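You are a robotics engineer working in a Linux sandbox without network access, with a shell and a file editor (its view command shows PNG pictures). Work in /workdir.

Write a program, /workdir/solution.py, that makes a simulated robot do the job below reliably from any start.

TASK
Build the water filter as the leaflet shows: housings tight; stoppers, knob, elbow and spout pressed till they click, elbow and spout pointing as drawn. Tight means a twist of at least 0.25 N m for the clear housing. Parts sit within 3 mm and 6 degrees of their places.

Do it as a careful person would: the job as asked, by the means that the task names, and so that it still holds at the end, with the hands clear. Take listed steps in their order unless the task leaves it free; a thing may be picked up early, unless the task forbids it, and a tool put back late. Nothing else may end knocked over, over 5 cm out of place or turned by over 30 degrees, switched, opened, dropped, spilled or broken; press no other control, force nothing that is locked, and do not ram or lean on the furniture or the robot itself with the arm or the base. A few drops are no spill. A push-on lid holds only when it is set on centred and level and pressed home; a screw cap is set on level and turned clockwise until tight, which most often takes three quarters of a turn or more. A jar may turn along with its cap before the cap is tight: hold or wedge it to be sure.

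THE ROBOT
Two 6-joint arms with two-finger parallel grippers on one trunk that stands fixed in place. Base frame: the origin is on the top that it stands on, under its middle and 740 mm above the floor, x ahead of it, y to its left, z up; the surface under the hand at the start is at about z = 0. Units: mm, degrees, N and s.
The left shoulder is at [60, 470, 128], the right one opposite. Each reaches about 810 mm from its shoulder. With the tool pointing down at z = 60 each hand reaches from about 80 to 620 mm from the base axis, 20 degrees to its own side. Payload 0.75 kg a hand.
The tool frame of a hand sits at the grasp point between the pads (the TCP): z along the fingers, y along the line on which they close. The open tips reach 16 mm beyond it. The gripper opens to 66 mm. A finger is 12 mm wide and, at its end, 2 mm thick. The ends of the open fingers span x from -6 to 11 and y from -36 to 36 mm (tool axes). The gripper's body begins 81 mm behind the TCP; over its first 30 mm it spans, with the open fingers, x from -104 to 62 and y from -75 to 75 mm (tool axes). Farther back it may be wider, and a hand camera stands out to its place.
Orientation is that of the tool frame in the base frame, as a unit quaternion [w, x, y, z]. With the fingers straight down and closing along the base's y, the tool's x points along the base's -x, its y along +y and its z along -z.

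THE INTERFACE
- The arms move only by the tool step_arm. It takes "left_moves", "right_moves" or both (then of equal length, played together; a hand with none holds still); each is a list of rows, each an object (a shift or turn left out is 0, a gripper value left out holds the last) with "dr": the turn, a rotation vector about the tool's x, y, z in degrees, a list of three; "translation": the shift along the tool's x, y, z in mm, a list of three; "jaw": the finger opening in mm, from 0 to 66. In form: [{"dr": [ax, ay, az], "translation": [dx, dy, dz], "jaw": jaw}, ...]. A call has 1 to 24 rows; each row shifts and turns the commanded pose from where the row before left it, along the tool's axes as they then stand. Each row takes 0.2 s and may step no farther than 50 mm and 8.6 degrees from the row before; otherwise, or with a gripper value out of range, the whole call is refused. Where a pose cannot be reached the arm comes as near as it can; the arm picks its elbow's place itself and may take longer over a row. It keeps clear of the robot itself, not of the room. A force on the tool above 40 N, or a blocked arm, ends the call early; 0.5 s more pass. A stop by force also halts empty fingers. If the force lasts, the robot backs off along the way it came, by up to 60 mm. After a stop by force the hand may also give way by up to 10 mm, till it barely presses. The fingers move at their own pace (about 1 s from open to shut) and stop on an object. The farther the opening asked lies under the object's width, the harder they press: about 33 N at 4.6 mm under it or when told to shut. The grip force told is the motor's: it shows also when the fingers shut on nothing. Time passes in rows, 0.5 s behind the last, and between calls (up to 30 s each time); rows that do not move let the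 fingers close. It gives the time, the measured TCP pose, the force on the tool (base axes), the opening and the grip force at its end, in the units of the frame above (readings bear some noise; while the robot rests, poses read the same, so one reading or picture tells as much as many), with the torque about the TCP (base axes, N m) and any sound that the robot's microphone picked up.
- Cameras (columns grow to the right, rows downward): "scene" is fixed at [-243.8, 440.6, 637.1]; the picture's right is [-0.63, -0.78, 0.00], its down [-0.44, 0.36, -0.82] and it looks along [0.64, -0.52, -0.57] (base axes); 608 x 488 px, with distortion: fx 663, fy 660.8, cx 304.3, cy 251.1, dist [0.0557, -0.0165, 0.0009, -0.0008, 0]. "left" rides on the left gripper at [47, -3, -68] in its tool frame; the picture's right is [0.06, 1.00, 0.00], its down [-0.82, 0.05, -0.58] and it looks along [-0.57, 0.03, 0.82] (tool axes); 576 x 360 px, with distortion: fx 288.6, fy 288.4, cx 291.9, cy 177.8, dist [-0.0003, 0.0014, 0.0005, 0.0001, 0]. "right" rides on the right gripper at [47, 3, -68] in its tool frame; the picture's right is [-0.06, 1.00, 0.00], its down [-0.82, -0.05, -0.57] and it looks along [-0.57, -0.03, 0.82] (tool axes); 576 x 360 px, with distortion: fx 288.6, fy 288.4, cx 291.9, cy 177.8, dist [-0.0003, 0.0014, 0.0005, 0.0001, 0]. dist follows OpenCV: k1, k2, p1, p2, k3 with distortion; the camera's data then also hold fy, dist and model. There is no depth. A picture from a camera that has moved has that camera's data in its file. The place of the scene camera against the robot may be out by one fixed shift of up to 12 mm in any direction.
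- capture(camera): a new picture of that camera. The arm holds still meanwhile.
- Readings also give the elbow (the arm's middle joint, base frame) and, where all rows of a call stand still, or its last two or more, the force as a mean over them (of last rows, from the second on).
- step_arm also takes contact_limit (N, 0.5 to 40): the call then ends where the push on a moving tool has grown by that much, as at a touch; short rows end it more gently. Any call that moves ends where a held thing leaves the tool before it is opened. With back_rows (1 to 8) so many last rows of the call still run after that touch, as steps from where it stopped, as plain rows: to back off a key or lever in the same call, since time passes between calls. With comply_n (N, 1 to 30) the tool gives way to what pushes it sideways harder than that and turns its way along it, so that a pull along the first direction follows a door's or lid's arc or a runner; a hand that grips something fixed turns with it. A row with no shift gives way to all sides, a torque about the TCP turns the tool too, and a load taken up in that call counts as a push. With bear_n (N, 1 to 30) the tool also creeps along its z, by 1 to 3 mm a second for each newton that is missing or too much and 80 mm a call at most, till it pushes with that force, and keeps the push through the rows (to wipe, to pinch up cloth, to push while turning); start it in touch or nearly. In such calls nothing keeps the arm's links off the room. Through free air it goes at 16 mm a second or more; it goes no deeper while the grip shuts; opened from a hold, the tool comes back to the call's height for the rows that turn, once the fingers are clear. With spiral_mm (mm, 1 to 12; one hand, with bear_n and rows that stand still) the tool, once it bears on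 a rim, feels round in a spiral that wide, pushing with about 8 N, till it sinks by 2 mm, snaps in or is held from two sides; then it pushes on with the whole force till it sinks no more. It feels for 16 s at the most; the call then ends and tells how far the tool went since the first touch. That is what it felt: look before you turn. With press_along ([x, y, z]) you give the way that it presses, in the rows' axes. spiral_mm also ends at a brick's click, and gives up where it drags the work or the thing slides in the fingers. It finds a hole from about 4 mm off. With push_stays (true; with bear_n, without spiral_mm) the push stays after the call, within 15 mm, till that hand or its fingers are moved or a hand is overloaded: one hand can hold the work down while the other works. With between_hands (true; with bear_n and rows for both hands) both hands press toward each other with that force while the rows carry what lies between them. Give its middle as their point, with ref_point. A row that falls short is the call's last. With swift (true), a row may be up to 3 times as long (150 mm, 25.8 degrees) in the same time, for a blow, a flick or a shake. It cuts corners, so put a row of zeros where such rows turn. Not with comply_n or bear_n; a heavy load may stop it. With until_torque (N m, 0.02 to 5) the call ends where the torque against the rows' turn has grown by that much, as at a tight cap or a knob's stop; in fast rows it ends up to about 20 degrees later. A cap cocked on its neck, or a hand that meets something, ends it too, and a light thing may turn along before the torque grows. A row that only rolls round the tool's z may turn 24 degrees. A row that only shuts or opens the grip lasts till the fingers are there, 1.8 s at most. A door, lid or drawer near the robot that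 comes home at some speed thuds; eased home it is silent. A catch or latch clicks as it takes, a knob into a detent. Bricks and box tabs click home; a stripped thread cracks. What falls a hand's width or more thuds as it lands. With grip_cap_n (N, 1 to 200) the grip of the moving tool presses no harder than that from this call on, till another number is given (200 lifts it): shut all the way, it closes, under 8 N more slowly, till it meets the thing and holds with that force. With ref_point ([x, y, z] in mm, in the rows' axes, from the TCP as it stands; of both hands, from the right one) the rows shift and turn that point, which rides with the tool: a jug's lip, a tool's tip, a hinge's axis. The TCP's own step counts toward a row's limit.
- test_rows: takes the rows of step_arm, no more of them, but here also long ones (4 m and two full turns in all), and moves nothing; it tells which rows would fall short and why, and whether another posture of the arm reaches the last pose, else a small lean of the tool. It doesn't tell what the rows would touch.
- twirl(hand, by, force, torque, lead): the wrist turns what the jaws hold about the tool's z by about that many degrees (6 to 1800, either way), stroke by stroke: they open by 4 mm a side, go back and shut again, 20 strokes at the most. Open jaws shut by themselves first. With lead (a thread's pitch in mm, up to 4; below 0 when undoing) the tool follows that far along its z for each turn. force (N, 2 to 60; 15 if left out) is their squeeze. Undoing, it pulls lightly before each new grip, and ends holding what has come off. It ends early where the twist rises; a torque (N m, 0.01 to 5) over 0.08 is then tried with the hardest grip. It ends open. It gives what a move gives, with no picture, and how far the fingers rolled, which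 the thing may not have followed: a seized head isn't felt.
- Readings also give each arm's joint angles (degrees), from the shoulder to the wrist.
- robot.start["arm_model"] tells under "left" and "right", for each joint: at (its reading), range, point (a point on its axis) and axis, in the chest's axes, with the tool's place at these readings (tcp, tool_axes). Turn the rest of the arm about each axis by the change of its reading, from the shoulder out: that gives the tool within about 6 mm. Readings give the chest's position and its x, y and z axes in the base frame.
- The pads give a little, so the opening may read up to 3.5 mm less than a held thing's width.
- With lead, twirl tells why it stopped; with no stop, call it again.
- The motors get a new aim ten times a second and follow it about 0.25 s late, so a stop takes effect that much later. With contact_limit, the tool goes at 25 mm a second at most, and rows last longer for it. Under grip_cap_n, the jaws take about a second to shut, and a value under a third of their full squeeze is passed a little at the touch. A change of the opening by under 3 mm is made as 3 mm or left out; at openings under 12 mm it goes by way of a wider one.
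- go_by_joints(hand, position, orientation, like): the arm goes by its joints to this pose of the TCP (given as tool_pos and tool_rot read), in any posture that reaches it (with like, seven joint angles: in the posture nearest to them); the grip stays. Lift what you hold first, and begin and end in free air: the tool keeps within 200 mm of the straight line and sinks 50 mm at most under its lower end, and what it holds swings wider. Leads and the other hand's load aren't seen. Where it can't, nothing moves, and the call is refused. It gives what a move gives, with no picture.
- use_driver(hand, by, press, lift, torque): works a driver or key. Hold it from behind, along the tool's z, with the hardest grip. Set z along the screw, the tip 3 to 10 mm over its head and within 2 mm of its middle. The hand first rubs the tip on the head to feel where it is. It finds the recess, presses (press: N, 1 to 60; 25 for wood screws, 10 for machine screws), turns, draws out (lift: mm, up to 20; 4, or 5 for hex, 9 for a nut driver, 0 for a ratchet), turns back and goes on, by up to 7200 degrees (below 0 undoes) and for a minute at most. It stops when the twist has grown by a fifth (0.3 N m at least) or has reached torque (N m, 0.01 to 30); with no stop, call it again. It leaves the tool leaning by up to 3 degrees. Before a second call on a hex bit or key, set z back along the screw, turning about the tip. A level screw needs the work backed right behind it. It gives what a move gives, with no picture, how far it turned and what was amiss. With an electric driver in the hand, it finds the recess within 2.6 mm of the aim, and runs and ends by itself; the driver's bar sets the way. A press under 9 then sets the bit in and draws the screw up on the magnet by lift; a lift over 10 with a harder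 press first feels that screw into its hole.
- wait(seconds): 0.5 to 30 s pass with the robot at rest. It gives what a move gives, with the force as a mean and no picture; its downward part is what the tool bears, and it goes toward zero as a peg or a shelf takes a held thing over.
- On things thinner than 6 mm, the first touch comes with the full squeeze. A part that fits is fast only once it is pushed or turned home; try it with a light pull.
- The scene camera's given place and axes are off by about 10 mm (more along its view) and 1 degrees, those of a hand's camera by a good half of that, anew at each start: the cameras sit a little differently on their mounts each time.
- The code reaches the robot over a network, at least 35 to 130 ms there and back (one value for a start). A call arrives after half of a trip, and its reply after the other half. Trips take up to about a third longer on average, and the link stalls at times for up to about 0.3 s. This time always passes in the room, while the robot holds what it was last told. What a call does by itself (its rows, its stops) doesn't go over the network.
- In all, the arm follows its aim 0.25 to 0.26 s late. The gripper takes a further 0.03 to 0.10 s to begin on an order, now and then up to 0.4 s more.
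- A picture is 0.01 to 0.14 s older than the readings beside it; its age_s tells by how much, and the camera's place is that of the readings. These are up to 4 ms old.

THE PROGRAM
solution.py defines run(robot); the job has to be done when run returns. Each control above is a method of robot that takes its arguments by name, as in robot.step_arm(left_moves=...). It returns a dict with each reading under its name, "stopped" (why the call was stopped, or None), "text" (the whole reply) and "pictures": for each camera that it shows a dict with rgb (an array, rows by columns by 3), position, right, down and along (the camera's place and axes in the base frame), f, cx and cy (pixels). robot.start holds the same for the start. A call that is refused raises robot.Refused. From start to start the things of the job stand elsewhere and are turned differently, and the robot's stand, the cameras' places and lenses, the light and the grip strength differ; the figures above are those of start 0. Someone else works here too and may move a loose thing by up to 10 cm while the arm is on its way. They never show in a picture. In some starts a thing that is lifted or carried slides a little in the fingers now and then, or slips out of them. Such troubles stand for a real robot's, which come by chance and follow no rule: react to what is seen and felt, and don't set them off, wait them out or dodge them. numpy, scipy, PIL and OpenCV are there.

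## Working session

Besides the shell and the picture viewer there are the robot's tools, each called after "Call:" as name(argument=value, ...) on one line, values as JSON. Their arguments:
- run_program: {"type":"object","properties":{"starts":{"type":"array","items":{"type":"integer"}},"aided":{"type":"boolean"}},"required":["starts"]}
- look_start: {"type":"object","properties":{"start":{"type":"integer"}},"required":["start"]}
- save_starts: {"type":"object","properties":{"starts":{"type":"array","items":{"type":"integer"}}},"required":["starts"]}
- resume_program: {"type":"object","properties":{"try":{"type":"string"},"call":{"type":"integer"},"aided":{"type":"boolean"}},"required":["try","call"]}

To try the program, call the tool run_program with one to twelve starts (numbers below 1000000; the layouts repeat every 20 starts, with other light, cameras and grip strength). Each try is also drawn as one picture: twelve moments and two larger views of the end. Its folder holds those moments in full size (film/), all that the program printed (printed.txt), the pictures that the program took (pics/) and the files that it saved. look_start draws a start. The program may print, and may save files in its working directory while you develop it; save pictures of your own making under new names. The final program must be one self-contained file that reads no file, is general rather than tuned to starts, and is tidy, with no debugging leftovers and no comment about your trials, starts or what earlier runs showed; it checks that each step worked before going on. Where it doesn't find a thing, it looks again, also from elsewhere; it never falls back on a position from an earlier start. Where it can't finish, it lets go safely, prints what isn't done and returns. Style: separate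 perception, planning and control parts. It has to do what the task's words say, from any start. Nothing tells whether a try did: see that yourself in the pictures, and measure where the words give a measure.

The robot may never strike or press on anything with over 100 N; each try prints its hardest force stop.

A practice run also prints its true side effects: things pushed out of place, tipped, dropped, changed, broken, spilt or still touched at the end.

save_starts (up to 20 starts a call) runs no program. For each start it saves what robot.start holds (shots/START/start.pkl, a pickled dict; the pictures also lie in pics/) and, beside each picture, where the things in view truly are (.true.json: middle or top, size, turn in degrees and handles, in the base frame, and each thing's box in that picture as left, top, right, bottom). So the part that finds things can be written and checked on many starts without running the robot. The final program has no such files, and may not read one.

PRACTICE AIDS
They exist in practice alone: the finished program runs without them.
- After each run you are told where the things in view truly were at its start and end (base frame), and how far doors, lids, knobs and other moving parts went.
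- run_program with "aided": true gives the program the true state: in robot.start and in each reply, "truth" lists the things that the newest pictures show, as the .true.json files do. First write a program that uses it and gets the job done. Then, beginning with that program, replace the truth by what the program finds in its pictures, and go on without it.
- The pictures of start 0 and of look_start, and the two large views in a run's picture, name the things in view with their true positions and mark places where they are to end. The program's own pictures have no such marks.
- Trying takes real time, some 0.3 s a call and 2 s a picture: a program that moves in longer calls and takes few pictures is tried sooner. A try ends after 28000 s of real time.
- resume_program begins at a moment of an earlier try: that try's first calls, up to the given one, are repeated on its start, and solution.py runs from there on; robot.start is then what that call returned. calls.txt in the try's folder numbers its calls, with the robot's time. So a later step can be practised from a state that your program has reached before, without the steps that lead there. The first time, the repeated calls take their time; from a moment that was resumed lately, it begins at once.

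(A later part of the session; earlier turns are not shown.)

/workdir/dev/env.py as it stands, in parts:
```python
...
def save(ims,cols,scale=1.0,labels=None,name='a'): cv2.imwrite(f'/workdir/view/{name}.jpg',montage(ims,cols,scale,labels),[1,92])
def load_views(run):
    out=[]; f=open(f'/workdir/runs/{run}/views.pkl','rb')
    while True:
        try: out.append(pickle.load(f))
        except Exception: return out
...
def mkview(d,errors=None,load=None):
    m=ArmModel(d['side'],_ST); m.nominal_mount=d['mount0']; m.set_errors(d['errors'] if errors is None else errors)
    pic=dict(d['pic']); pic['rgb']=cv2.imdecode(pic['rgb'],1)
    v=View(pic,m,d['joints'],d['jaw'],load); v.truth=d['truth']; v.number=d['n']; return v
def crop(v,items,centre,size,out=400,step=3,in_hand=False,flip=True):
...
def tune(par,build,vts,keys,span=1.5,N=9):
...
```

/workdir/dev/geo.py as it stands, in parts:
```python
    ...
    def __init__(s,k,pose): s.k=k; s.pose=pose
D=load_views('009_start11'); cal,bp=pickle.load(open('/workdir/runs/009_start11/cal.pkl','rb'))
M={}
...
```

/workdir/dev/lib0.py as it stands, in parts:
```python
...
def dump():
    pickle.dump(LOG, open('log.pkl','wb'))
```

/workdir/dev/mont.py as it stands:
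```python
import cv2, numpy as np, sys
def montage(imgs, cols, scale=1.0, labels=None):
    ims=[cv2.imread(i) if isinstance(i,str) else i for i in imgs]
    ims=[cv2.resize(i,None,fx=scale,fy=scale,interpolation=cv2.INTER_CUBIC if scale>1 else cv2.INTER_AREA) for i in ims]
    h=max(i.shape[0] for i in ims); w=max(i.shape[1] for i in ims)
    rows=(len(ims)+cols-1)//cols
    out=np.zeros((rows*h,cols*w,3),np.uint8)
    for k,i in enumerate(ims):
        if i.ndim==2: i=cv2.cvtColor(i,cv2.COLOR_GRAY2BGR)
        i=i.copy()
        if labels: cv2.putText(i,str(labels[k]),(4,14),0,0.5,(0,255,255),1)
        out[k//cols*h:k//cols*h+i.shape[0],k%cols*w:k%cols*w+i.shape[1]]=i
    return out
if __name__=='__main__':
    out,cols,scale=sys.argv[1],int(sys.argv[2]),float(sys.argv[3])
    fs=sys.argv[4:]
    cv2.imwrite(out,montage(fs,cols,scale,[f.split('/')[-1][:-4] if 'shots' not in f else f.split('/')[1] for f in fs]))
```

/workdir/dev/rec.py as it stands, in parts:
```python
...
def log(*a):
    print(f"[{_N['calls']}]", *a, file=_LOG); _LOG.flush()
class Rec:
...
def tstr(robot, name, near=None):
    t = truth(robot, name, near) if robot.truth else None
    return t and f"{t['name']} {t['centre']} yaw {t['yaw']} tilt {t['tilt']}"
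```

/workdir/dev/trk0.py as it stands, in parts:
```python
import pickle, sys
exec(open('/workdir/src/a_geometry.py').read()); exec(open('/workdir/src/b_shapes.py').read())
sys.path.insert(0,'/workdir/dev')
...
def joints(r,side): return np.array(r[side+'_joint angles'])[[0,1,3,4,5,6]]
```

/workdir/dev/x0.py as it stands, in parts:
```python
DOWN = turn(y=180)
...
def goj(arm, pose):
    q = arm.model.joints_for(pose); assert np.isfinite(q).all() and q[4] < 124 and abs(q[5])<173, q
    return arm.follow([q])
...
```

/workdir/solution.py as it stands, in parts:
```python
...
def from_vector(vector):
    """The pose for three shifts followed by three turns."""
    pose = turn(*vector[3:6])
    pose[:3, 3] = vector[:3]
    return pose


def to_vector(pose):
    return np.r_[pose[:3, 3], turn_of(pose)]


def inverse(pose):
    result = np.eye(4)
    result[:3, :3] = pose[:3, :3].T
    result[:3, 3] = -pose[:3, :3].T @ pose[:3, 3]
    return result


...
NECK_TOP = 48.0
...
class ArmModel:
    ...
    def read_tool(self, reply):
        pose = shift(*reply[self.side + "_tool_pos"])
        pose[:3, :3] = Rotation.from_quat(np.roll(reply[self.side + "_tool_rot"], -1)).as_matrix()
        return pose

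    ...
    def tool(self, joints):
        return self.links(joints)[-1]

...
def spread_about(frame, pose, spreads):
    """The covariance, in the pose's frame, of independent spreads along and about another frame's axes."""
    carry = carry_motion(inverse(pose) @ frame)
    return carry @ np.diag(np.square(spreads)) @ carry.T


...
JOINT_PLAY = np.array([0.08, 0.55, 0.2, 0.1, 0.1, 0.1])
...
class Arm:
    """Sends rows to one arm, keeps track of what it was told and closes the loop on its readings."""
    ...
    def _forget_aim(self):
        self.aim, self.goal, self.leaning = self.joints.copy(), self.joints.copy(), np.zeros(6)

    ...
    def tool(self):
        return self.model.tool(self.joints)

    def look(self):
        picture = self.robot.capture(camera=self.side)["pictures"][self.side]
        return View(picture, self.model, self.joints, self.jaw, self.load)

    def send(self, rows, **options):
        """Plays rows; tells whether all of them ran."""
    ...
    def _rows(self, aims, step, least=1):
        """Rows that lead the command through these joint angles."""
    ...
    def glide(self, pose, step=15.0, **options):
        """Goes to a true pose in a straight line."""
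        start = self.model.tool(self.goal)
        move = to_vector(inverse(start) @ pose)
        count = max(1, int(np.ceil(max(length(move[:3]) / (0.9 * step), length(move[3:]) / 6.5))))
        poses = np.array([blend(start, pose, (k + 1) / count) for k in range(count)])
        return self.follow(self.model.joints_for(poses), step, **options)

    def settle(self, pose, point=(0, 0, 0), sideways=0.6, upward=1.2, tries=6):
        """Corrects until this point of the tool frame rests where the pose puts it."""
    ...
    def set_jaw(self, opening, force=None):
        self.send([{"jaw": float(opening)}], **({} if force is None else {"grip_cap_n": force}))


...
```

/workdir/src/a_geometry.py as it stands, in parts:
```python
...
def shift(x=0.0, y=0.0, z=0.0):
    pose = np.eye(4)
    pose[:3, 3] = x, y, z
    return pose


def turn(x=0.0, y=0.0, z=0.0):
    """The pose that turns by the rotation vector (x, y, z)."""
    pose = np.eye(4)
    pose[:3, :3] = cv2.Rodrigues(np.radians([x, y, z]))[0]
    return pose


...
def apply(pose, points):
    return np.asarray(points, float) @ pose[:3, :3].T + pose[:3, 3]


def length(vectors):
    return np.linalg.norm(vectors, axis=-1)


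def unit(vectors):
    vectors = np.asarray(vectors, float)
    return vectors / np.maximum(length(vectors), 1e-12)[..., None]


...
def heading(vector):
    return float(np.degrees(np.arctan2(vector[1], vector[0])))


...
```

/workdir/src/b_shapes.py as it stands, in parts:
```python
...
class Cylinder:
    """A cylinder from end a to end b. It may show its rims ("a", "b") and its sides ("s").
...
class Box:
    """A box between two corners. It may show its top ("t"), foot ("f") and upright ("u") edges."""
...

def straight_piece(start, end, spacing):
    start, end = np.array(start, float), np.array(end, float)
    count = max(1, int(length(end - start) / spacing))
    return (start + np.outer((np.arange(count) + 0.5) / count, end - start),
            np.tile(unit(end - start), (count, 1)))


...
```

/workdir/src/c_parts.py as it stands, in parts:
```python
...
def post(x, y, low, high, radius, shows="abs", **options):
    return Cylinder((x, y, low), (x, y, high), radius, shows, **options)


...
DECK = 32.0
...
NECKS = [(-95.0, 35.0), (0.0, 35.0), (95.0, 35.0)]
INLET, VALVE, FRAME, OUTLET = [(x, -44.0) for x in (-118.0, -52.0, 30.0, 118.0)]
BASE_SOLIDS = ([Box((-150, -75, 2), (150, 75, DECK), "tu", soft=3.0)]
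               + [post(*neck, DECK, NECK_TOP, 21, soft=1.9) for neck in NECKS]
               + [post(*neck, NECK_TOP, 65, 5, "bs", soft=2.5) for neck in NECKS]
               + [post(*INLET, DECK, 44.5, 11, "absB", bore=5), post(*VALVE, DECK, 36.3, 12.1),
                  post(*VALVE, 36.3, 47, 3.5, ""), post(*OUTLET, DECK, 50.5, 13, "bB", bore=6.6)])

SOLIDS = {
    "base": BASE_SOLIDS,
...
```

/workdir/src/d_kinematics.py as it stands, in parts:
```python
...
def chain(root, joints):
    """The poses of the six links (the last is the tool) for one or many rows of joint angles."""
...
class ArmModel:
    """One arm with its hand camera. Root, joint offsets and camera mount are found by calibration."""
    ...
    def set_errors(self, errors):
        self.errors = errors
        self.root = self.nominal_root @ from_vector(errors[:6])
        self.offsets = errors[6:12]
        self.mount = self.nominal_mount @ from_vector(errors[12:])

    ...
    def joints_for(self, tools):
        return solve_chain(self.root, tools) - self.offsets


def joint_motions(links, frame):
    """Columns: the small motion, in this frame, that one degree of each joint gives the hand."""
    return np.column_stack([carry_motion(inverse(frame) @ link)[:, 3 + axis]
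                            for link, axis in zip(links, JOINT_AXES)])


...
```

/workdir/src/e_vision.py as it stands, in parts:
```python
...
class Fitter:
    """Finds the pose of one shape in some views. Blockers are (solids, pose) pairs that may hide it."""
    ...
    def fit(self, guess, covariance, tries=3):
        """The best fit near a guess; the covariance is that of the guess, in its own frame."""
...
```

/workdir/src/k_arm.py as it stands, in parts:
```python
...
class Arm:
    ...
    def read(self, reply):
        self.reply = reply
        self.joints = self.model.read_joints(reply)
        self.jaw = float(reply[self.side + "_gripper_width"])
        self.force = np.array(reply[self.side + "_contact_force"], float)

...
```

View /workdir/view/a.jpg

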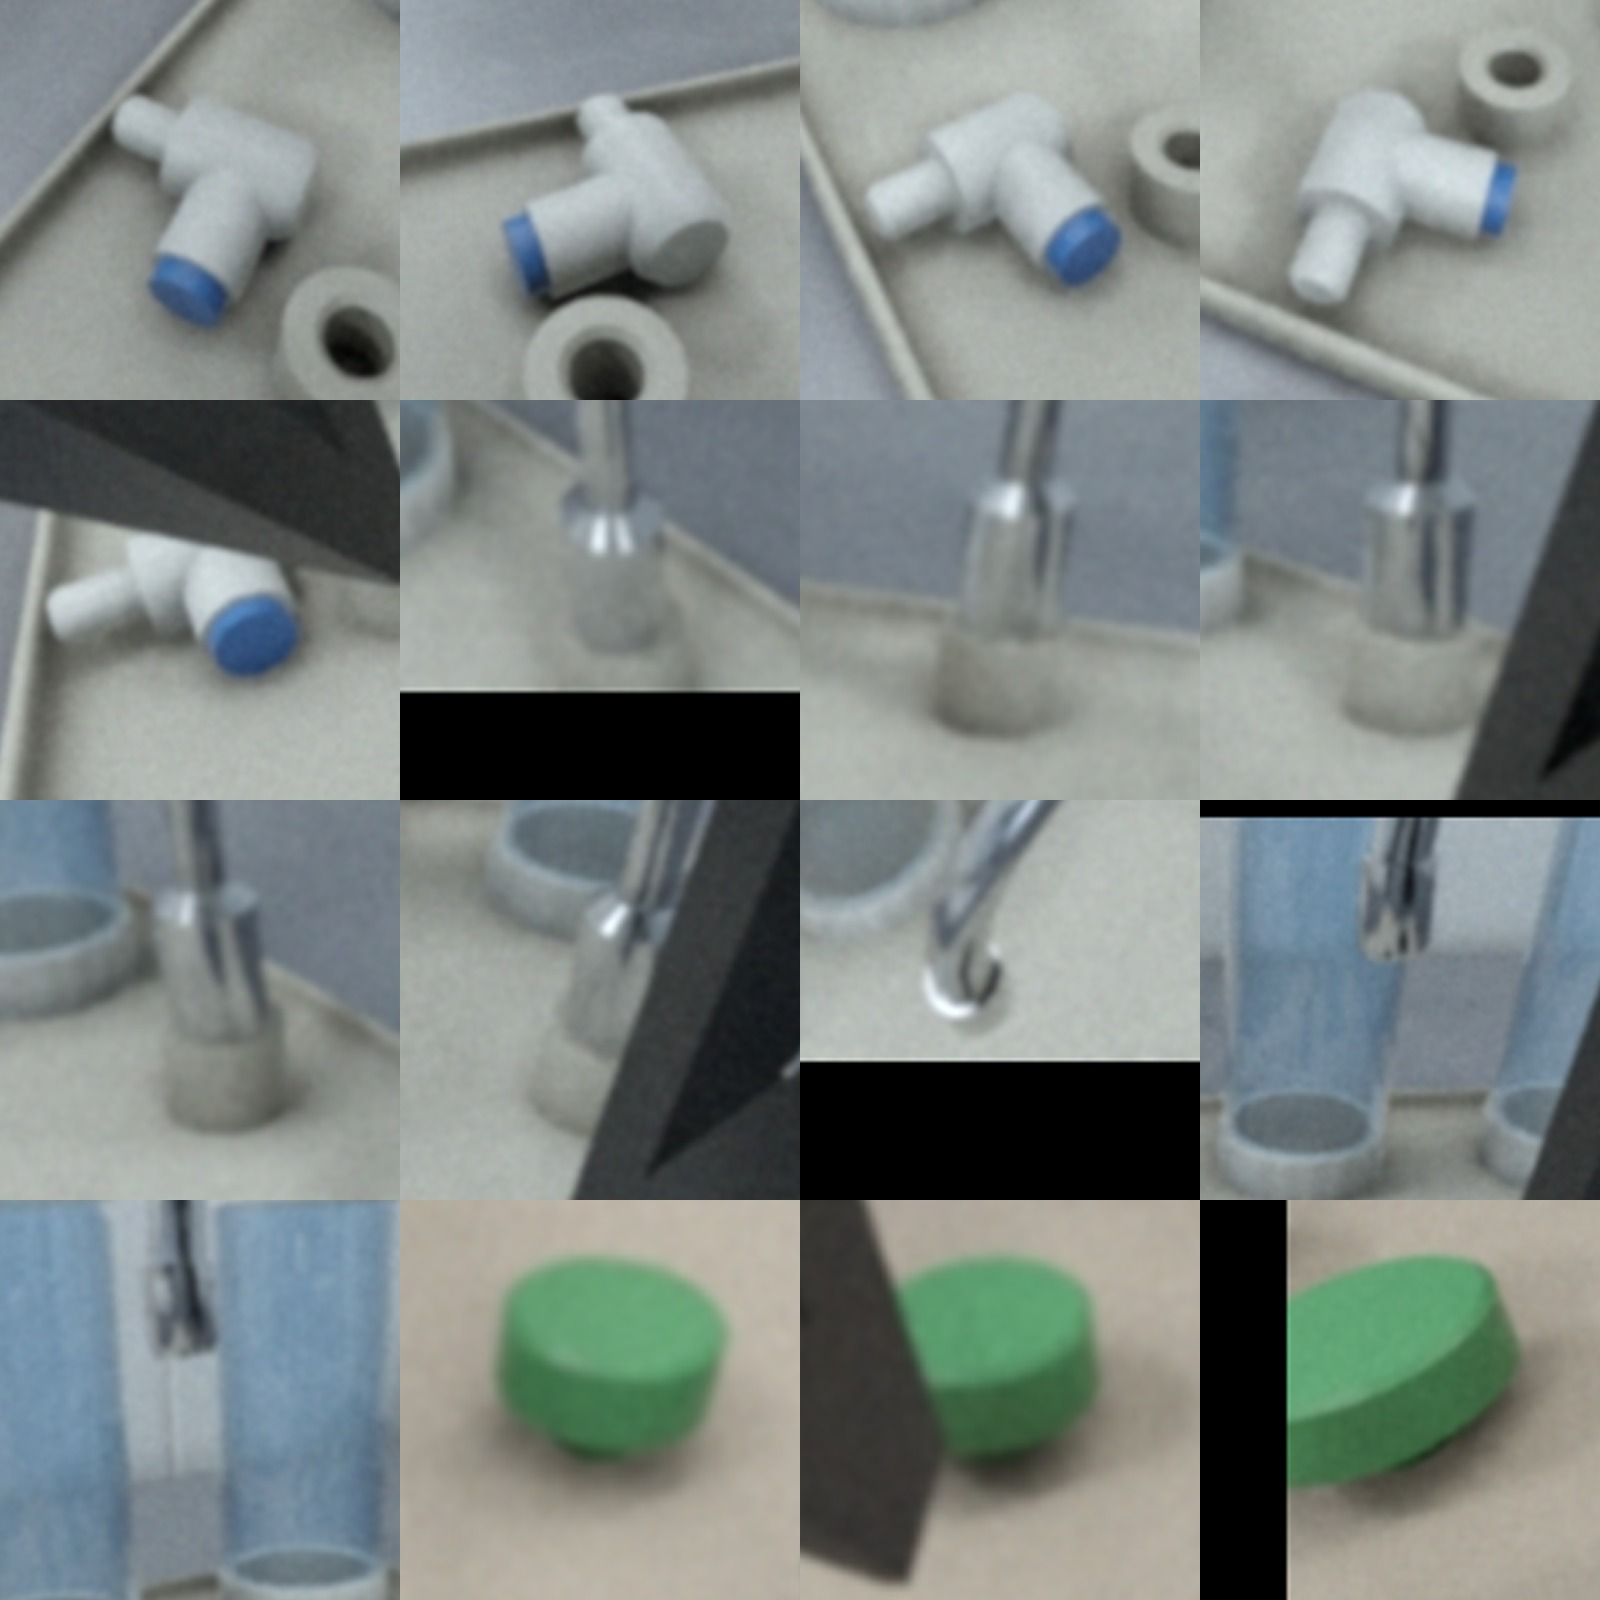

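```bash
cd /workdir && python3 - <<'E'
s=open('src/b_shapes.py').read()
s=s.replace('''def straight_piece(''','''class Pipe:
    """A bent pipe along a line of close points. It shows its sides."""

    soft = 0.0
    hides = True

    def __init__(self, line, radius):
        self.line, self.radius = np.array(line, float), radius
        self.tangents = unit(np.gradient(self.line, axis=0))
        self.way = np.r_[0, np.cumsum(length(np.diff(self.line, axis=0)))]

    def outline(self, eye, spacing):
        stops = np.arange(spacing / 2, self.way[-1], spacing)
        points, tangents = (np.column_stack([np.interp(stops, self.way, column) for column in rows.T])
                            for rows in (self.line, self.tangents))
        sight = unit(points - eye)
        clear = np.abs((sight * tangents).sum(1)) < 0.9
        out = self.radius * unit(np.cross(tangents, sight))
        return [((points + sign * out)[clear], tangents[clear]) for sign in (-1, 1)]

    def blocks(self, eye, points, grow):
        reach, line = length(points - eye), self.line - eye
        along = unit(points - eye) @ line.T
        nearest = np.clip(along, 0, reach[:, None])
        return ((line * line).sum(1) - 2 * along * nearest + nearest ** 2).min(1) < (self.radius + grow) ** 2

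    def distance(self, points):
        return length(points[..., None, :] - self.line[::2]).min(-1) - self.radius


def straight_piece(''',1)
open('src/b_shapes.py','w').write(s)
E
cat > /tmp/a.py <<'E'
exec(open('/workdir/dev/env.py').read())
E,TH=pickle.load(open('/tmp/geo.pkl','rb'))
D=load_views('009_start11'); V={d['n']:mkview(d,E[d['side']]) for d in D}
def elbow(p): return [post(0,0,0,p['h'],p['rs'],'as'),post(0,0,p['h'],p['top'],p['rb'],'abs',soft=1.5),Cylinder((0,0,p['za']),(p['xa'],0,p['za']),p['ra'],'bs'),Cylinder((p['xa'],0,p['za']),(p['xb'],0,p['za']),p['rt'],'abs')]
p=dict(h=13,rs=4.7,top=37,rb=9,za=27,xa=22,ra=7.5,xb=26,rt=6.5)
T=shift(353,-245,12)@turn(z=6)@turn(x=90)@turn(z=168)@shift(-8.5,0,-18.5); vs=[V[n] for n in (31,32,33,34,36)]
for k in range(3):
    f=Fitter(vs,elbow(p)).fit(T,np.diag([3,3,3,10,10,10])**2/(1+3*k),6); T=f.pose; print(f.score,f.count,T[:3])
    p=tune(p,elbow,[(v,T) for v in vs],list(p),1.5/(1+k)); print(p)
ims=[crop(V[n],[(elbow(p),T)],(353,-247,12),70) for n in (31,32,33,34)]
def spout(p):
    a=np.radians(np.linspace(0,180,48)); R=p['R']; zc=p['top']-5-R
    line=[(0,0,z) for z in np.arange(p['c1']+3,zc-1,3)]+list(zip(R-R*np.cos(a),0*a,zc+R*np.sin(a)))+[(2*R,0,z) for z in np.arange(zc-3,p['n1'],-3)]
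    return [post(0,0,0,p['c0'],6,''),post(0,0,p['c0'],p['c1'],p['rc'],'abs'),Pipe(line,p['r']),post(2*R,0,p['n0'],p['n1'],p['rn'],'as')]
p=dict(R=43.5,top=154,r=5,c0=15,c1=41,rc=10,n0=76,n1=92,rn=6.5)
T=shift(360,-394,80)@turn(z=90)@turn(y=4)@shift(-42,0,-77); vs=[V[n] for n in (20,21,25,26,27,28,29,30,34,35,36,37,38)]
for k in range(4):
    f=Fitter(vs,spout(p)).fit(T,np.diag([2,2,2,2,2,3])**2/(1+3*k),6); T=f.pose; print(f.score,f.count,T[:3])
    p=tune(p,spout,[(v,T) for v in vs],list(p),2.5/(1+k)); print(p)
H=[post(360,-441,4,19,12,'abs'),post(347,-278,4,16,10,'absB',bore=5)]
ims+=[crop(V[n],[(spout(p),T),(H,np.eye(4))],(360,-394,80),190) for n in (21,25,28,29,34,36,37)]
def hold(p): return [post(p['x'],p['y'],4,p['h'],p['r'],'absB',bore=p['b'])]
q=dict(x=345,y=-275,h=16,r=10,b=5); vs=[V[n] for n in (31,32,33,34,35,37,38,28)]
f=Fitter(vs,hold(q)).fit(np.eye(4),np.diag([5,5,.1,.001,.001,.001])**2); q['x']+=f.pose[0,3]; q['y']+=f.pose[1,3]
for sp in (2,1): q=tune(q,hold,[(v,np.eye(4)) for v in vs],list(q),sp)
print(q); ims.append(crop(V[33],[(hold(q),np.eye(4))],(q['x'],q['y'],10),50))
save(ims,4)
E
python3 /tmp/a.py
```

```text
0.5157541768867213 938 [[  -0.99    0.05    0.1   358.78]
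 [  -0.1     0.03   -0.99 -225.03]
 [  -0.05   -1.     -0.03   13.85]]
{'h': 13.54, 'rs': 4.48, 'top': 36.31, 'rb': 8.94, 'za': 26.9, 'xa': 22.07, 'ra': 7.48, 'xb': 25.91, 'rt': 6.27}
0.5558879961158728 921 [[  -0.99    0.07    0.1   358.85]
 [  -0.1     0.02   -1.   -225.02]
 [  -0.08   -1.     -0.01   13.82]]
{'h': 13.55, 'rs': 4.45, 'top': 36.31, 'rb': 8.87, 'za': 26.9, 'xa': 22.07, 'ra': 7.49, 'xb': 25.9, 'rt': 6.25}
0.5500435192888151 920 [[  -0.99    0.08    0.09  358.92]
 [  -0.09    0.01   -1.   -225.06]
 [  -0.08   -1.     -0.     13.78]]
{'h': 13.49, 'rs': 4.44, 'top': 36.3, 'rb': 8.94, 'za': 26.9, 'xa': 22.09, 'ra': 7.49, 'xb': 25.9, 'rt': 6.29}
0.43414446693807884 2931 [[   0.01   -1.     -0.01  359.95]
 [   1.      0.01    0.07 -441.67]
 [  -0.07   -0.01    1.      8.13]]
{'R': 43.53, 'top': 152.93, 'r': 4.54, 'c0': 16.29, 'c1': 41.94, 'rc': 9.93, 'n0': 78.5, 'n1': 89.5, 'rn': 4.0}
0.516906935562945 2803 [[   0.     -1.     -0.    359.61]
 [   1.      0.      0.07 -441.23]
 [  -0.07   -0.      1.      8.07]]
{'R': 43.85, 'top': 152.72, 'r': 4.49, 'c0': 16.54, 'c1': 42.07, 'rc': 9.94, 'n0': 79.75, 'n1': 88.25, 'rn': 2.75}
0.5370756694606037 2732 [[   0.     -1.      0.    359.64]
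 [   1.      0.      0.06 -441.07]
 [  -0.06    0.      1.      7.85]]
{'R': 43.95, 'top': 152.62, 'r': 4.51, 'c0': 16.72, 'c1': 42.2, 'rc': 9.93, 'n0': 80.5, 'n1': 88.57, 'rn': 1.92}
0.5427248529267443 2714 [[   0.     -1.      0.    359.53]
 [   1.      0.      0.06 -441.  ]
 [  -0.06    0.      1.      7.75]]
{'R': 43.92, 'top': 152.68, 'r': 4.5, 'c0': 16.88, 'c1': 42.32, 'rc': 9.93, 'n0': 81.12, 'n1': 88.33, 'rn': 1.52}
{'x': 342.87, 'y': -279.59, 'h': 17.69, 'r': 10.83, 'b': 5.08}
```

View /workdir/view/a.jpg

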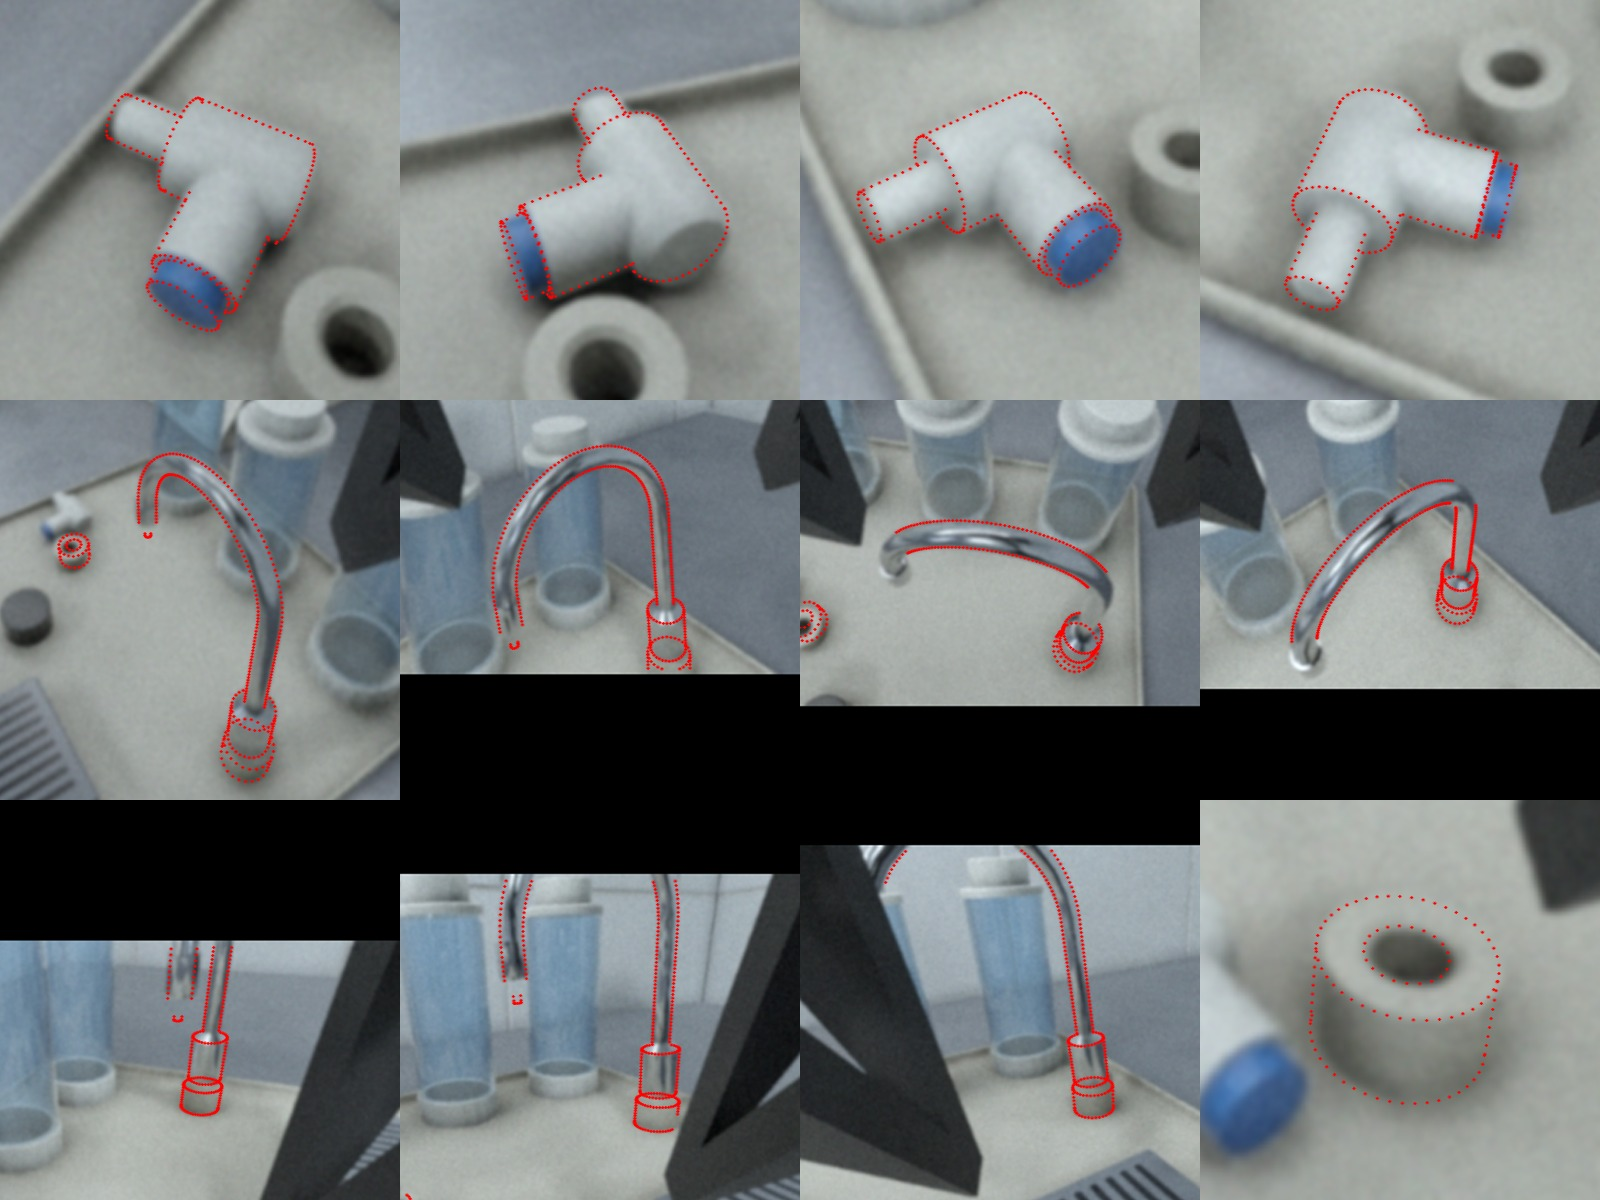

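```bash
cd /workdir && python3 - <<'E'
s=open('src/c_parts.py').read()
i=s.index('SOLIDS = {')
s=s[:i]+'''SPOUT_LINE = ([(0.0, 0.0, z) for z in np.arange(44.0, 104.0, 3.0)]
              + [(44 - 44 * np.cos(a), 0.0, 104 + 44 * np.sin(a)) for a in np.linspace(0, np.pi, 47)]
              + [(88.0, 0.0, 101.0), (88.0, 0.0, 98.0)])

SOLIDS = {
    "base": BASE_SOLIDS,
    "ring": [post(0, 0, 0.4, 4.6, 26, "absAB", bore=21.5, is_open=True)],
    "cartridge": [post(0, 0, 0, 5, 16.9, "as"), post(0, 0, 5, 89.4, 16.3, "absB", bore=5.4)],
    "stopper": [post(0, 0, 0, 8, 4.8, "as"), post(0, 0, 8, 17.9, 11.9, "abs", soft=1.0)],
    "housing": [post(0, 0, 0, 14, 25.9, "as"), post(0, 0, 14, 116.5, 24.2, "as"),
                post(0, 0, 116.5, 120.3, 25.7), post(0, 0, 120.3, 136, 17.8)],
    "knob": [post(0, 0, 0, 16, 14.7, "as"), post(0, 0, 16, 18, 15, "b", soft=0.7)],
    "catcher": [Box((-35.2, -23.2, 0), (35.2, 23.2, 20.2), soft=2.0)],
    "elbow": [post(0, 0, 0, 13, 4.5, "as"), post(0, 0, 13, 36, 9, soft=1.5),
              Cylinder((0, 0, 26.5), (22, 0, 26.5), 7.5, "bs"), Cylinder((22, 0, 26.5), (26, 0, 26.5), 6.3)],
    "spout": [post(0, 0, 0, 17, 6, "as"), post(0, 0, 17, 42.3, 10), Pipe(SPOUT_LINE, 4.5), post(88, 0, 87, 97, 5.5, "s")],
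}
'''
open('src/c_parts.py','w').write(s)
E
cat > dev/lay.py <<'E'
import glob,json
def layout(s):
    out=[]
    for f in sorted(glob.glob(f'/workdir/shots/{s}/pics/*.true.json')):
        j=json.load(open(f)); j=j if isinstance(j,list) else j.get('things',j)
        for t in j:
            if 'centre' in t and not any(o['name']==t['name'] and o['centre']==t['centre'] for o in out): out.append(t)
    return out
E
cat > /tmp/a.py <<'E'
exec(open('/workdir/dev/env.py').read()); from lay import layout
for s in range(20):
    L=layout(s); b=[t for t in L if 'filter' in t['name']][0]; T=shift(*b['centre'][:2])@turn(z=b['yaw'])
    P=apply(T,[(*p,0) for p in NECKS+[INLET,VALVE,FRAME,OUTLET]])[:,:2]
    g=lambda k:[tuple(int(x) for x in t['centre'][:2]) for t in L if k in t['name']]
    print(s,g('filter'),int(b['yaw']),'L',length(P-(60,470)).astype(int),'R',length(P-(60,-470)).astype(int),'cart',g('cartr'),'hous',g('hous'))
print({t['name']:t['size'] for s in range(20) for t in layout(s)})
E
python3 /tmp/a.py
```

```text
0 [(365, -134)] 110 L [768 673 578 799 734 653 567] R [384 423 477 455 473 506 554] cart [(493, 106), (493, 274), (493, 190)] hous [(496, -366), (496, -450), (496, -534)]
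1 [(269, -112)] 153 L [712 642 580 683 629 566 504] R [397 379 385 479 464 457 467] cart [(435, 106), (436, 274), (435, 190)] hous [(443, -363), (443, -447), (442, -531)]
2 [(378, -105)] 3 L [588 625 674 657 677 709 753] R [452 509 576 374 416 476 546] cart [(488, 172), (480, 340), (484, 256)] hous [(496, -316), (496, -400), (496, -484)]
3 [(353, -4)] 169 L [649 583 526 616 564 504 448] R [561 517 489 641 611 582 563] cart [(485, 222), (486, 390), (486, 306)] hous [(493, -261), (494, -345), (494, -429)]
4 [(279, -127)] -116 L [602 661 728 525 568 627 695] R [505 412 319 522 456 374 286] cart [(443, 106), (443, 274), (443, 190)] hous [(446, -366), (446, -450), (446, -534)]
5 [(309, -67)] 5 L [532 559 599 606 618 643 680] R [455 502 561 374 407 459 523] cart [(493, 156), (493, 324), (493, 240)] hous [(496, -316), (496, -400), (496, -484)]
6 [(282, -28)] 7 L [490 511 548 566 575 596 629] R [481 524 579 399 429 477 537] cart [(443, 206), (443, 374), (443, 290)] hous [(446, -266), (446, -350), (446, -434)]
7 [(285, -87)] -147 L [624 635 658 545 549 564 593] R [518 429 343 569 510 440 369] cart [(436, 156), (440, 324), (438, 240)] hous [(446, -316), (446, -400), (446, -484)]
8 [(320, -92)] 96 L [700 608 518 745 683 607 527] R [365 436 515 412 452 510 578] cart [(493, 156), (493, 324), (493, 240)] hous [(496, -316), (496, -400), (496, -484)]
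9 [(326, -167)] -157 L [730 725 732 656 648 647 657] R [479 389 302 528 469 398 328] cart [(493, 106), (493, 274), (493, 190)] hous [(483, -360), (485, -444), (488, -528)]
10 [(345, -45)] 150 L [688 607 531 674 613 540 465] R [492 476 479 575 561 554 560] cart [(484, 233), (478, 401), (481, 317)] hous [(496, -266), (496, -350), (496, -434)]
11 [(293, 7)] 26 L [491 483 493 573 564 563 575] R [485 553 628 412 462 530 606] cart [(443, 206), (443, 374), (443, 290)] hous [(446, -266), (446, -350), (446, -434)]
12 [(294, -50)] 171 L [654 599 556 610 565 516 474] R [491 448 422 570 541 513 497] cart [(441, 149), (437, 317), (439, 233)] hous [(446, -316), (446, -400), (446, -484)]
13 [(355, -145)] 173 L [765 711 667 719 676 628 586] R [475 410 360 547 505 460 424] cart [(485, 161), (475, 329), (480, 245)] hous [(496, -316), (496, -400), (496, -484)]
14 [(344, -196)] 90 L [800 711 622 849 789 715 638] R [306 370 445 363 396 447 511] cart [(493, 56), (493, 224), (493, 140)] hous [(496, -416), (496, -500), (496, -584)]
15 [(288, -87)] -176 L [669 635 613 610 579 550 532] R [481 417 367 553 511 467 432] cart [(443, 156), (443, 324), (443, 240)] hous [(433, -310), (437, -393), (442, -477)]
16 [(322, -82)] 156 L [706 634 568 680 625 559 494] R [461 433 426 543 522 507 506] cart [(485, 158), (476, 326), (480, 242)] hous [(496, -316), (496, -400), (496, -484)]
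17 [(272, -12)] 0 L [462 494 542 534 549 578 620] R [506 536 580 424 443 479 529] cart [(433, 196), (439, 364), (436, 280)] hous [(446, -266), (446, -350), (446, -434)]
18 [(368, -138)] -78 L [601 691 782 556 620 701 787] R [539 481 437 499 451 399 356] cart [(433, 145), (431, 313), (432, 229)] hous [(446, -366), (446, -450), (446, -534)]
19 [(297, -82)] -165 L [655 635 629 587 567 553 551] R [507 431 363 572 522 466 415] cart [(443, 106), (443, 274), (443, 190)] hous [(446, -366), (446, -450), (446, -534)]
{'filter base': [300.0, 150.0, 66.0], 'seal ring': [52.0, 52.0, 5.0], 'sediment cartridge': [34.0, 34.0, 90.0], 'carbon cartridge': [34.0, 34.0, 90.0], 'ceramic cartridge': [34.0, 34.0, 90.0], 'drip catcher': [70.0, 46.0, 20.0], 'green stopper': [24.0, 24.0, 18.0], 'clear housing': [52.0, 52.0, 136.0], 'inlet elbow': [35.0, 18.0, 37.0], 'valve knob': [30.0, 30.0, 18.0], 'spout': [104.0, 20.0, 154.0]}
```

```bash
cd /workdir && cat > /tmp/a.py <<'E'
exec(open('/workdir/dev/env.py').read()); import re
cal,bp=pickle.load(open('/workdir/runs/009_start11/cal.pkl','rb'))
m=ArmModel('right',_ST); m.set_errors(cal[1][0])
p=apply(bp,(-50,0,DECK)); a=heading(p-m.root[:3,3]); q=m.joints_for(shift(*p)@shift(z=16)@turn(z=26)@turn(y=180)); print(q)
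links=chain(m.nominal_root,q); J=joint_motions(links,shift(*links[-1][:3,3])); J[:3]*=180/np.pi/1000
X=[];Y=[]
for l in open('/workdir/runs/009_start11/log.txt'):
    n=int(l[1:l.index(']')])
    if 94<=n<=108:
        g=[np.array(x.replace(',',' ').split(),float) for x in re.findall(r'\[([^\]]*)\]',l)[1:]]
        tau=J.T@np.r_[apply(turn(z=a),g[3]),g[4]]; X.append(g[2]); Y.append(-tau); print(g[2],-tau)
X=np.array(X);Y=np.array(Y)
for j in range(6): c=np.polyfit(X[:,j],Y[:,j],1); print(j,c[0]*57.3,c[1],np.std(Y[:,j]-np.polyval(c,X[:,j])))
E
python3 /tmp/a.py; head -5 runs/009_start11/calls.txt | cut -c1-200; sed -n 29,31p runs/009_start11/calls.txt | cut -c1-200
```

```text
[65.82 30.91 78.72  4.7  69.93 41.27]
[-0.08 -1.22 -0.14  0.35  0.12 -0.19] [ 0.03 -1.27  1.3   0.07  1.66  0.01]
[-0.11  0.14 -0.01  0.42  0.02 -0.2 ] [-0.3   0.44 -0.35 -0.   -0.46  0.04]
[-0.1   0.43  0.1   0.4   0.03 -0.22] [ 0.07  1.83  1.55  0.02  0.25 -0.  ]
[-0.1   0.7  -0.04  0.41 -0.07 -0.11] [-0.23  1.92  1.26 -0.06 -0.02  0.02]
[-0.07  0.96  0.22  0.34 -0.58  0.07] [-0.15  6.06  4.24 -0.14  0.29  0.05]
[-0.07  1.42  0.19  0.31 -0.76  0.24] [ 0.31  7.85  3.87  0.04 -0.66  0.09]
[-0.07  1.73  0.45  0.31 -1.34  0.24] [-0.13  7.82  1.61 -0.08 -2.49  0.11]
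[-0.07  2.06  0.71  0.31 -1.92  0.24] [ 0.02 11.02  3.68 -0.01 -2.46  0.14]
[-0.07  2.38  0.94  0.33 -2.2   0.34] [-0.28 13.32  4.61 -0.27 -2.91  0.14]
[-0.07  2.72  1.2   0.31 -2.34  0.34] [-0.44 14.68  5.22 -0.3  -3.06  0.16]
[-0.07  2.1   0.64  0.3  -1.11  0.35] [ 0.02 10.28  2.63 -0.05 -2.7   0.12]
[-0.15  1.46  0.12  0.44  0.06  0.08] [ 0.16  6.86  2.76 -0.13 -0.93  0.11]
[-0.13  0.76 -0.66  0.5   0.34 -0.46] [-0.08 -0.11 -2.57 -0.02 -1.82  0.  ]
[-0.12  0.17 -1.12  0.52  0.72 -0.41] [ 0.32 -1.3  -2.28  0.18 -1.05 -0.05]
[-0.11 -1.07 -0.81  0.52  0.38 -0.41] [-0.04 -1.75  0.24 -0.06  1.04 -0.  ]
0 -127.31005367907775 -0.2535632138416292 0.20139592635444592
1 254.64074766838846 0.8085653050942094 1.9787338172526898
2 183.75645030936363 1.4677650770135513 1.1478787438506999
3 34.543919610980645 -0.2866149684797694 0.10816224647845553
4 63.66647311701518 -0.3811020098373259 0.9898053108290383
5 11.825370951832188 0.06487381733996793 0.021688014477518818
1 2.6 s step_arm
2 5.0 s step_arm
3 5.1 s capture
4 7.8 s step_arm
5 7.8 s capture
29 53.0 s step_arm
30 54.6 s step_arm
31 54.7 s capture
```

```bash
cd /workdir && cp /tmp/geo.pkl dev/geo11.pkl && cat > dev/stub.py <<'E'
import glob as _glob, os as _os
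_os.environ['OPENBLAS_NUM_THREADS'] = '1'
for _f in sorted(_glob.glob('/workdir/src/*.py')) + ['/workdir/dev/rec.py', '/workdir/dev/x0.py', '/workdir/dev/exp.py']:
    exec(compile(open(_f).read(), _f, 'exec'))
E
cp dev/stub.py solution.py
cat >> dev/x0.py <<'E'
STIFF = np.array([60, 350, 250, 20, 55, 12.]) / 57.3
_STATE = open('state.pkl', 'wb')
def resume11(robot):
    st = _pickle.load(open('/workdir/shots/11/start.pkl', 'rb')); now = robot.start
    robot = Rec(robot); robot.start = st; arms = [Arm(robot, s) for s in ('left', 'right')]
    E, TH = _pickle.load(open('/workdir/dev/geo11.pkl', 'rb'))
    for a in arms: a.model.set_errors(E[a.side]); a.read(now); a._forget_aim()
    return robot, arms, TH[0][1]
def st(arm, tag, ref, hold=np.eye(4)):
    log(tag, 'miss', to_vector(inverse(ref) @ arm.tool @ hold), 'dq', arm.aim - arm.joints, 'f', arm.force, arm.reply[arm.side + '_moment'], 'jaw', arm.jaw, arm.reply[arm.side + '_gripper_force'])
    _pickle.dump((tag, arm.side, arm.aim, arm.joints, arm.force, arm.reply[arm.side + '_moment']), _STATE); _STATE.flush()
def grasp(z, yaw, tilt=0, depth=8, x=0, y=0):
    """tool pose in part frame: pad point (2.5,0,depth) at (x,y,z)"""
    return shift(x, y, z) @ turn(z=yaw) @ turn(y=-tilt) @ DOWN @ shift(-2.5, 0, -depth)
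def inhand(arm, kind, hold, tag='held'):
    arm.load = None; arm.load_tag = (kind, hold); v = arm.look(tag=tag)
    f = Fitter([v], SOLIDS[kind], in_hand=True).fit(v.tool @ hold, spread_about(v.tool @ shift(2.5, 0, 8), v.tool @ hold, [1.5, .3, 1.5, .5, 4, .5]))
    log('inhand', v.number, round(f.score, 2), f.count, to_vector(inverse(v.tool @ hold) @ f.pose), 'pred', (v.tool @ hold)[:3, 3])
    return inverse(v.tool) @ f.pose
def pick(arm, kind, name, P, G, opening, force, high=260, lift=40):
    T = P @ G; arm.set_jaw(opening)
    if arm.tool[2, 3] < high - 10: arm.glide(shift(z=high - arm.tool[2, 3]) @ arm.tool, 35)
    goj(arm, shift(z=high - T[2, 3]) @ T); arm.glide(shift(z=25) @ T, 30); arm.settle(shift(z=22) @ T); arm.glide(T, 8); arm.settle(T); st(arm, 'at ' + name, T)
    arm.set_jaw(0, force); st(arm, 'shut', T); hold = inverse(arm.tool) @ P; hold[1, 3] += inverse(G)[1, 3] - hold[1, 3]
    arm.glide(shift(z=lift) @ T, 8); st(arm, 'lifted', T); h = inhand(arm, kind, hold); log(tstr(arm.robot, name, arm.tool[:3, 3]))
    arm.glide(shift(z=high - T[2, 3]) @ T, 30)
    return hold
def lower(arm, hold, S, zs, high=260):
    T = S @ inverse(hold); goj(arm, shift(z=high - T[2, 3]) @ T); arm.glide(shift(z=zs[0] + 6) @ T, 25); arm.settle(shift(z=zs[0]) @ T, hold[:3, 3]); st(arm, 'over', S, hold)
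    for z in zs[1:]: arm.glide(shift(z=z) @ T, 5, gain=0.3); st(arm, f'down {z}', S, hold)
def push(arm, hold, S, forces):
    a0 = arm.aim.copy(); q0 = arm.joints.copy()
    for F in forces:
        links = arm.model.links(arm.joints); J = joint_motions(links, shift(*(arm.tool @ hold)[:3, 3])); tau = J[2] * 57.3e-3 * -F
        z = (inverse(S) @ arm.tool @ hold)[2, 3]; q = arm.model.joints_for(shift(z=z) @ S @ inverse(hold))
        arm.send(arm._rows([q + tau / STIFF + JOINT_PLAY * np.clip(tau, -1, 1)], 5, 3)); st(arm, f'push {F}', S, hold)
    arm.send(arm._rows([arm.joints.copy()], 10, 2)); arm._forget_aim(); st(arm, 'eased', S, hold)
def release(arm, name, S, opening, up=50):
    arm.set_jaw(opening); arm.glide(shift(z=up) @ arm.tool, 10); arm.load_tag = None; arm.look(tag='placed'); log('PLACED', tstr(arm.robot, name, S[:2, 3]), 'seat', S[:3, 3])
E
cat > dev/exp.py <<'E'
def run(robot):
    robot, (L, R), B = resume11(robot)
    for k, (y, F) in enumerate(((206, 3), (290, 8), (374, 16))):
        hold = pick(L, 'ring', 'ring', shift(266, y, 11), grasp(2.5, -20, depth=12), 66, F, high=130)
        S = B @ shift(*NECKS[k], DECK) @ turn(z=-26 - 35)
        lower(L, hold, S, (24, 19, 14, 9, 4, 1), 130); inhand(L, 'ring', hold); release(L, 'ring', S, 64)
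    for k, (y, name, off) in enumerate(((206, 'sediment', 0), (374, 'carbon', 1.5), (290, 'ceramic', 3))):
        hold = pick(L, 'cartridge', name, shift(443, y, 4), grasp(74, -25), 56, 15, high=250)
        S = B @ shift(*NECKS[k], NECK_TOP) @ turn(z=-26 - 35) @ shift(off)
        lower(L, hold, S, (24, 19, 14, 9, 4, 0, -3), 250); push(L, hold, S, (5, 10)); inhand(L, 'cartridge', hold); release(L, name, S, 56)
    for k, (p, off) in enumerate((((363, 374), 0), ((334, 327), 1), ((331, 231), 2))):
        hold = pick(L, 'stopper', 'stopper', shift(*p, 4), grasp(13, -25, depth=11.5), 44, 30, high=200)
        S = B @ shift(*NECKS[k], NECK_TOP + 82) @ turn(z=-26 - 35) @ shift(off)
        lower(L, hold, S, (14, 11, 8, 5, 2), 200); push(L, hold, S, (4, 8, 12, 16, 20, 25)); inhand(L, 'stopper', hold); release(L, 'stopper', S, 44)
E
cat > dev/dry.py <<'E'
# kinematic dry run of dev/exp.py
import os,pickle,sys; os.makedirs('/tmp/dry',exist_ok=True); os.chdir('/tmp/dry')
exec(open('/workdir/dev/stub.py').read())
class Dry:
    class Refused(Exception): pass
    def __init__(s,n):
        s.start=pickle.load(open(f'/workdir/shots/{n}/start.pkl','rb')); s.r=dict(s.start,stopped=None,text='',truth=[]); s.m={k:ArmModel(k,s.start) for k in('left','right')}; s.T={k:s.m[k].read_tool(s.start) for k in s.m}
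    def step_arm(s,**kw):
        for k,m in s.m.items():
            for row in kw.get(k+'_moves',[]):
                s.T[k]=s.T[k]@from_vector(np.r_[row.get('translation',[0,0,0]),row.get('dr',[0,0,0])]); s.r[k+'_gripper_width']=row.get('jaw',s.r[k+'_gripper_width'])
                q=m.joints_for(s.T[k]); assert (q>m.limits[:,0]).all() and (q<m.limits[:,1]).all(),(q,m.limits)
            q=m.joints_for(s.T[k])*m.signs; s.r[k+'_joint angles']=np.insert(q,2,0); s.r[k+'_tool_pos']=s.T[k][:3,3]; s.r[k+'_tool_rot']=np.roll(Rotation.from_matrix(s.T[k][:3,:3]).as_quat(),1)
        return dict(s.r)
    def capture(s,camera): return dict(pictures={camera:s.start['pictures'][camera]},truth=[])
    def twirl(s,**k): return dict(s.r)
    wait=twirl
run(Dry(int(sys.argv[1]))); print('ok',_N)
E
python3 dev/dry.py 11
```

```text
ok {'calls': 371, 'views': 27}
```

Call:
resume_program(try="009_start11", call=29, aided=true)

```text
start 11: the program ran to its end; ended at 424 s after 305 calls; force stops 0; side effects: none; picture: runs/010_start11/film.png
truly, at the start (base frame, mm): filter base middle [293.0, 7.0, 33.0], turned 26.0 degrees; seal ring middle [266.0, 374.0, 14.0], turned -90.0 degrees; sediment cartridge middle [443.0, 206.0, 49.0], turned -90.0 degrees; seal ring middle [266.0, 290.0, 14.0], turned -90.0 degrees; carbon cartridge middle [443.0, 374.0, 49.0], turned -90.0 degrees; seal ring middle [266.0, 206.0, 14.0], turned -90.0 degrees; ceramic cartridge middle [443.0, 290.0, 49.0], turned -90.0 degrees; drip catcher middle [263.0, -390.0, 14.0], turned -90.0 degrees; green stopper middle [363.0, 374.0, 13.0], turned -90.0 degrees; clear housing middle [446.0, -266.0, 72.0], turned -90.0 degrees; green stopper middle [334.0, 327.0, 13.0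], turned 64.0 degrees; clear housing middle [446.0, -350.0, 72.0], turned -90.0 degrees; green stopper middle [331.0, 231.0, 13.0], turned -13.0 degrees; clear housing middle [446.0, -434.0, 72.0], turned -90.0 degrees; inlet elbow middle [353.0, -245.0, 12.0], turned 6.0 degrees; valve knob middle [298.0, -312.0, 13.0], turned 121.0 degrees
truly, at the end (base frame, mm): filter base middle [293.0, 7.0, 33.0], turned 26.0 degrees; seal ring middle [363.0, 79.0, 35.0], turned -127.0 degrees; sediment cartridge middle [192.0, -3.0, 94.0], turned -136.0 degrees; seal ring middle [279.0, 37.0, 35.0], turned -126.0 degrees; carbon cartridge middle [279.0, 37.0, 94.0], turned -128.0 degrees; seal ring middle [192.0, -4.0, 35.0], turned -126.0 degrees; ceramic cartridge middle [402.0, 30.0, 68.0], turned -138.0 degrees; drip catcher middle [263.0, -390.0, 14.0], turned -90.0 degrees; green stopper middle [192.0, -3.0, 140.0], turned -116.0 degrees; clear housing middle [446.0, -266.0, 72.0], turned -90.0 degrees; green stopper middle [279.0, 37.0, 141.0], turned 14.0 degrees; clear housing middle [446.0, -350.0, 72.0], turned -90.0 degrees; green stopper middle [333.0, 144.0, 9.0], turned -54.0 degrees; clear housing middle [446.0, -434.0, 72.0], turned -90.0 degrees; inlet elbow middle [353.0, -245.0, 12.0], turned 6.0 degrees; valve knob middle [298.0, -312.0, 13.0], turned 121.0 degrees
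```

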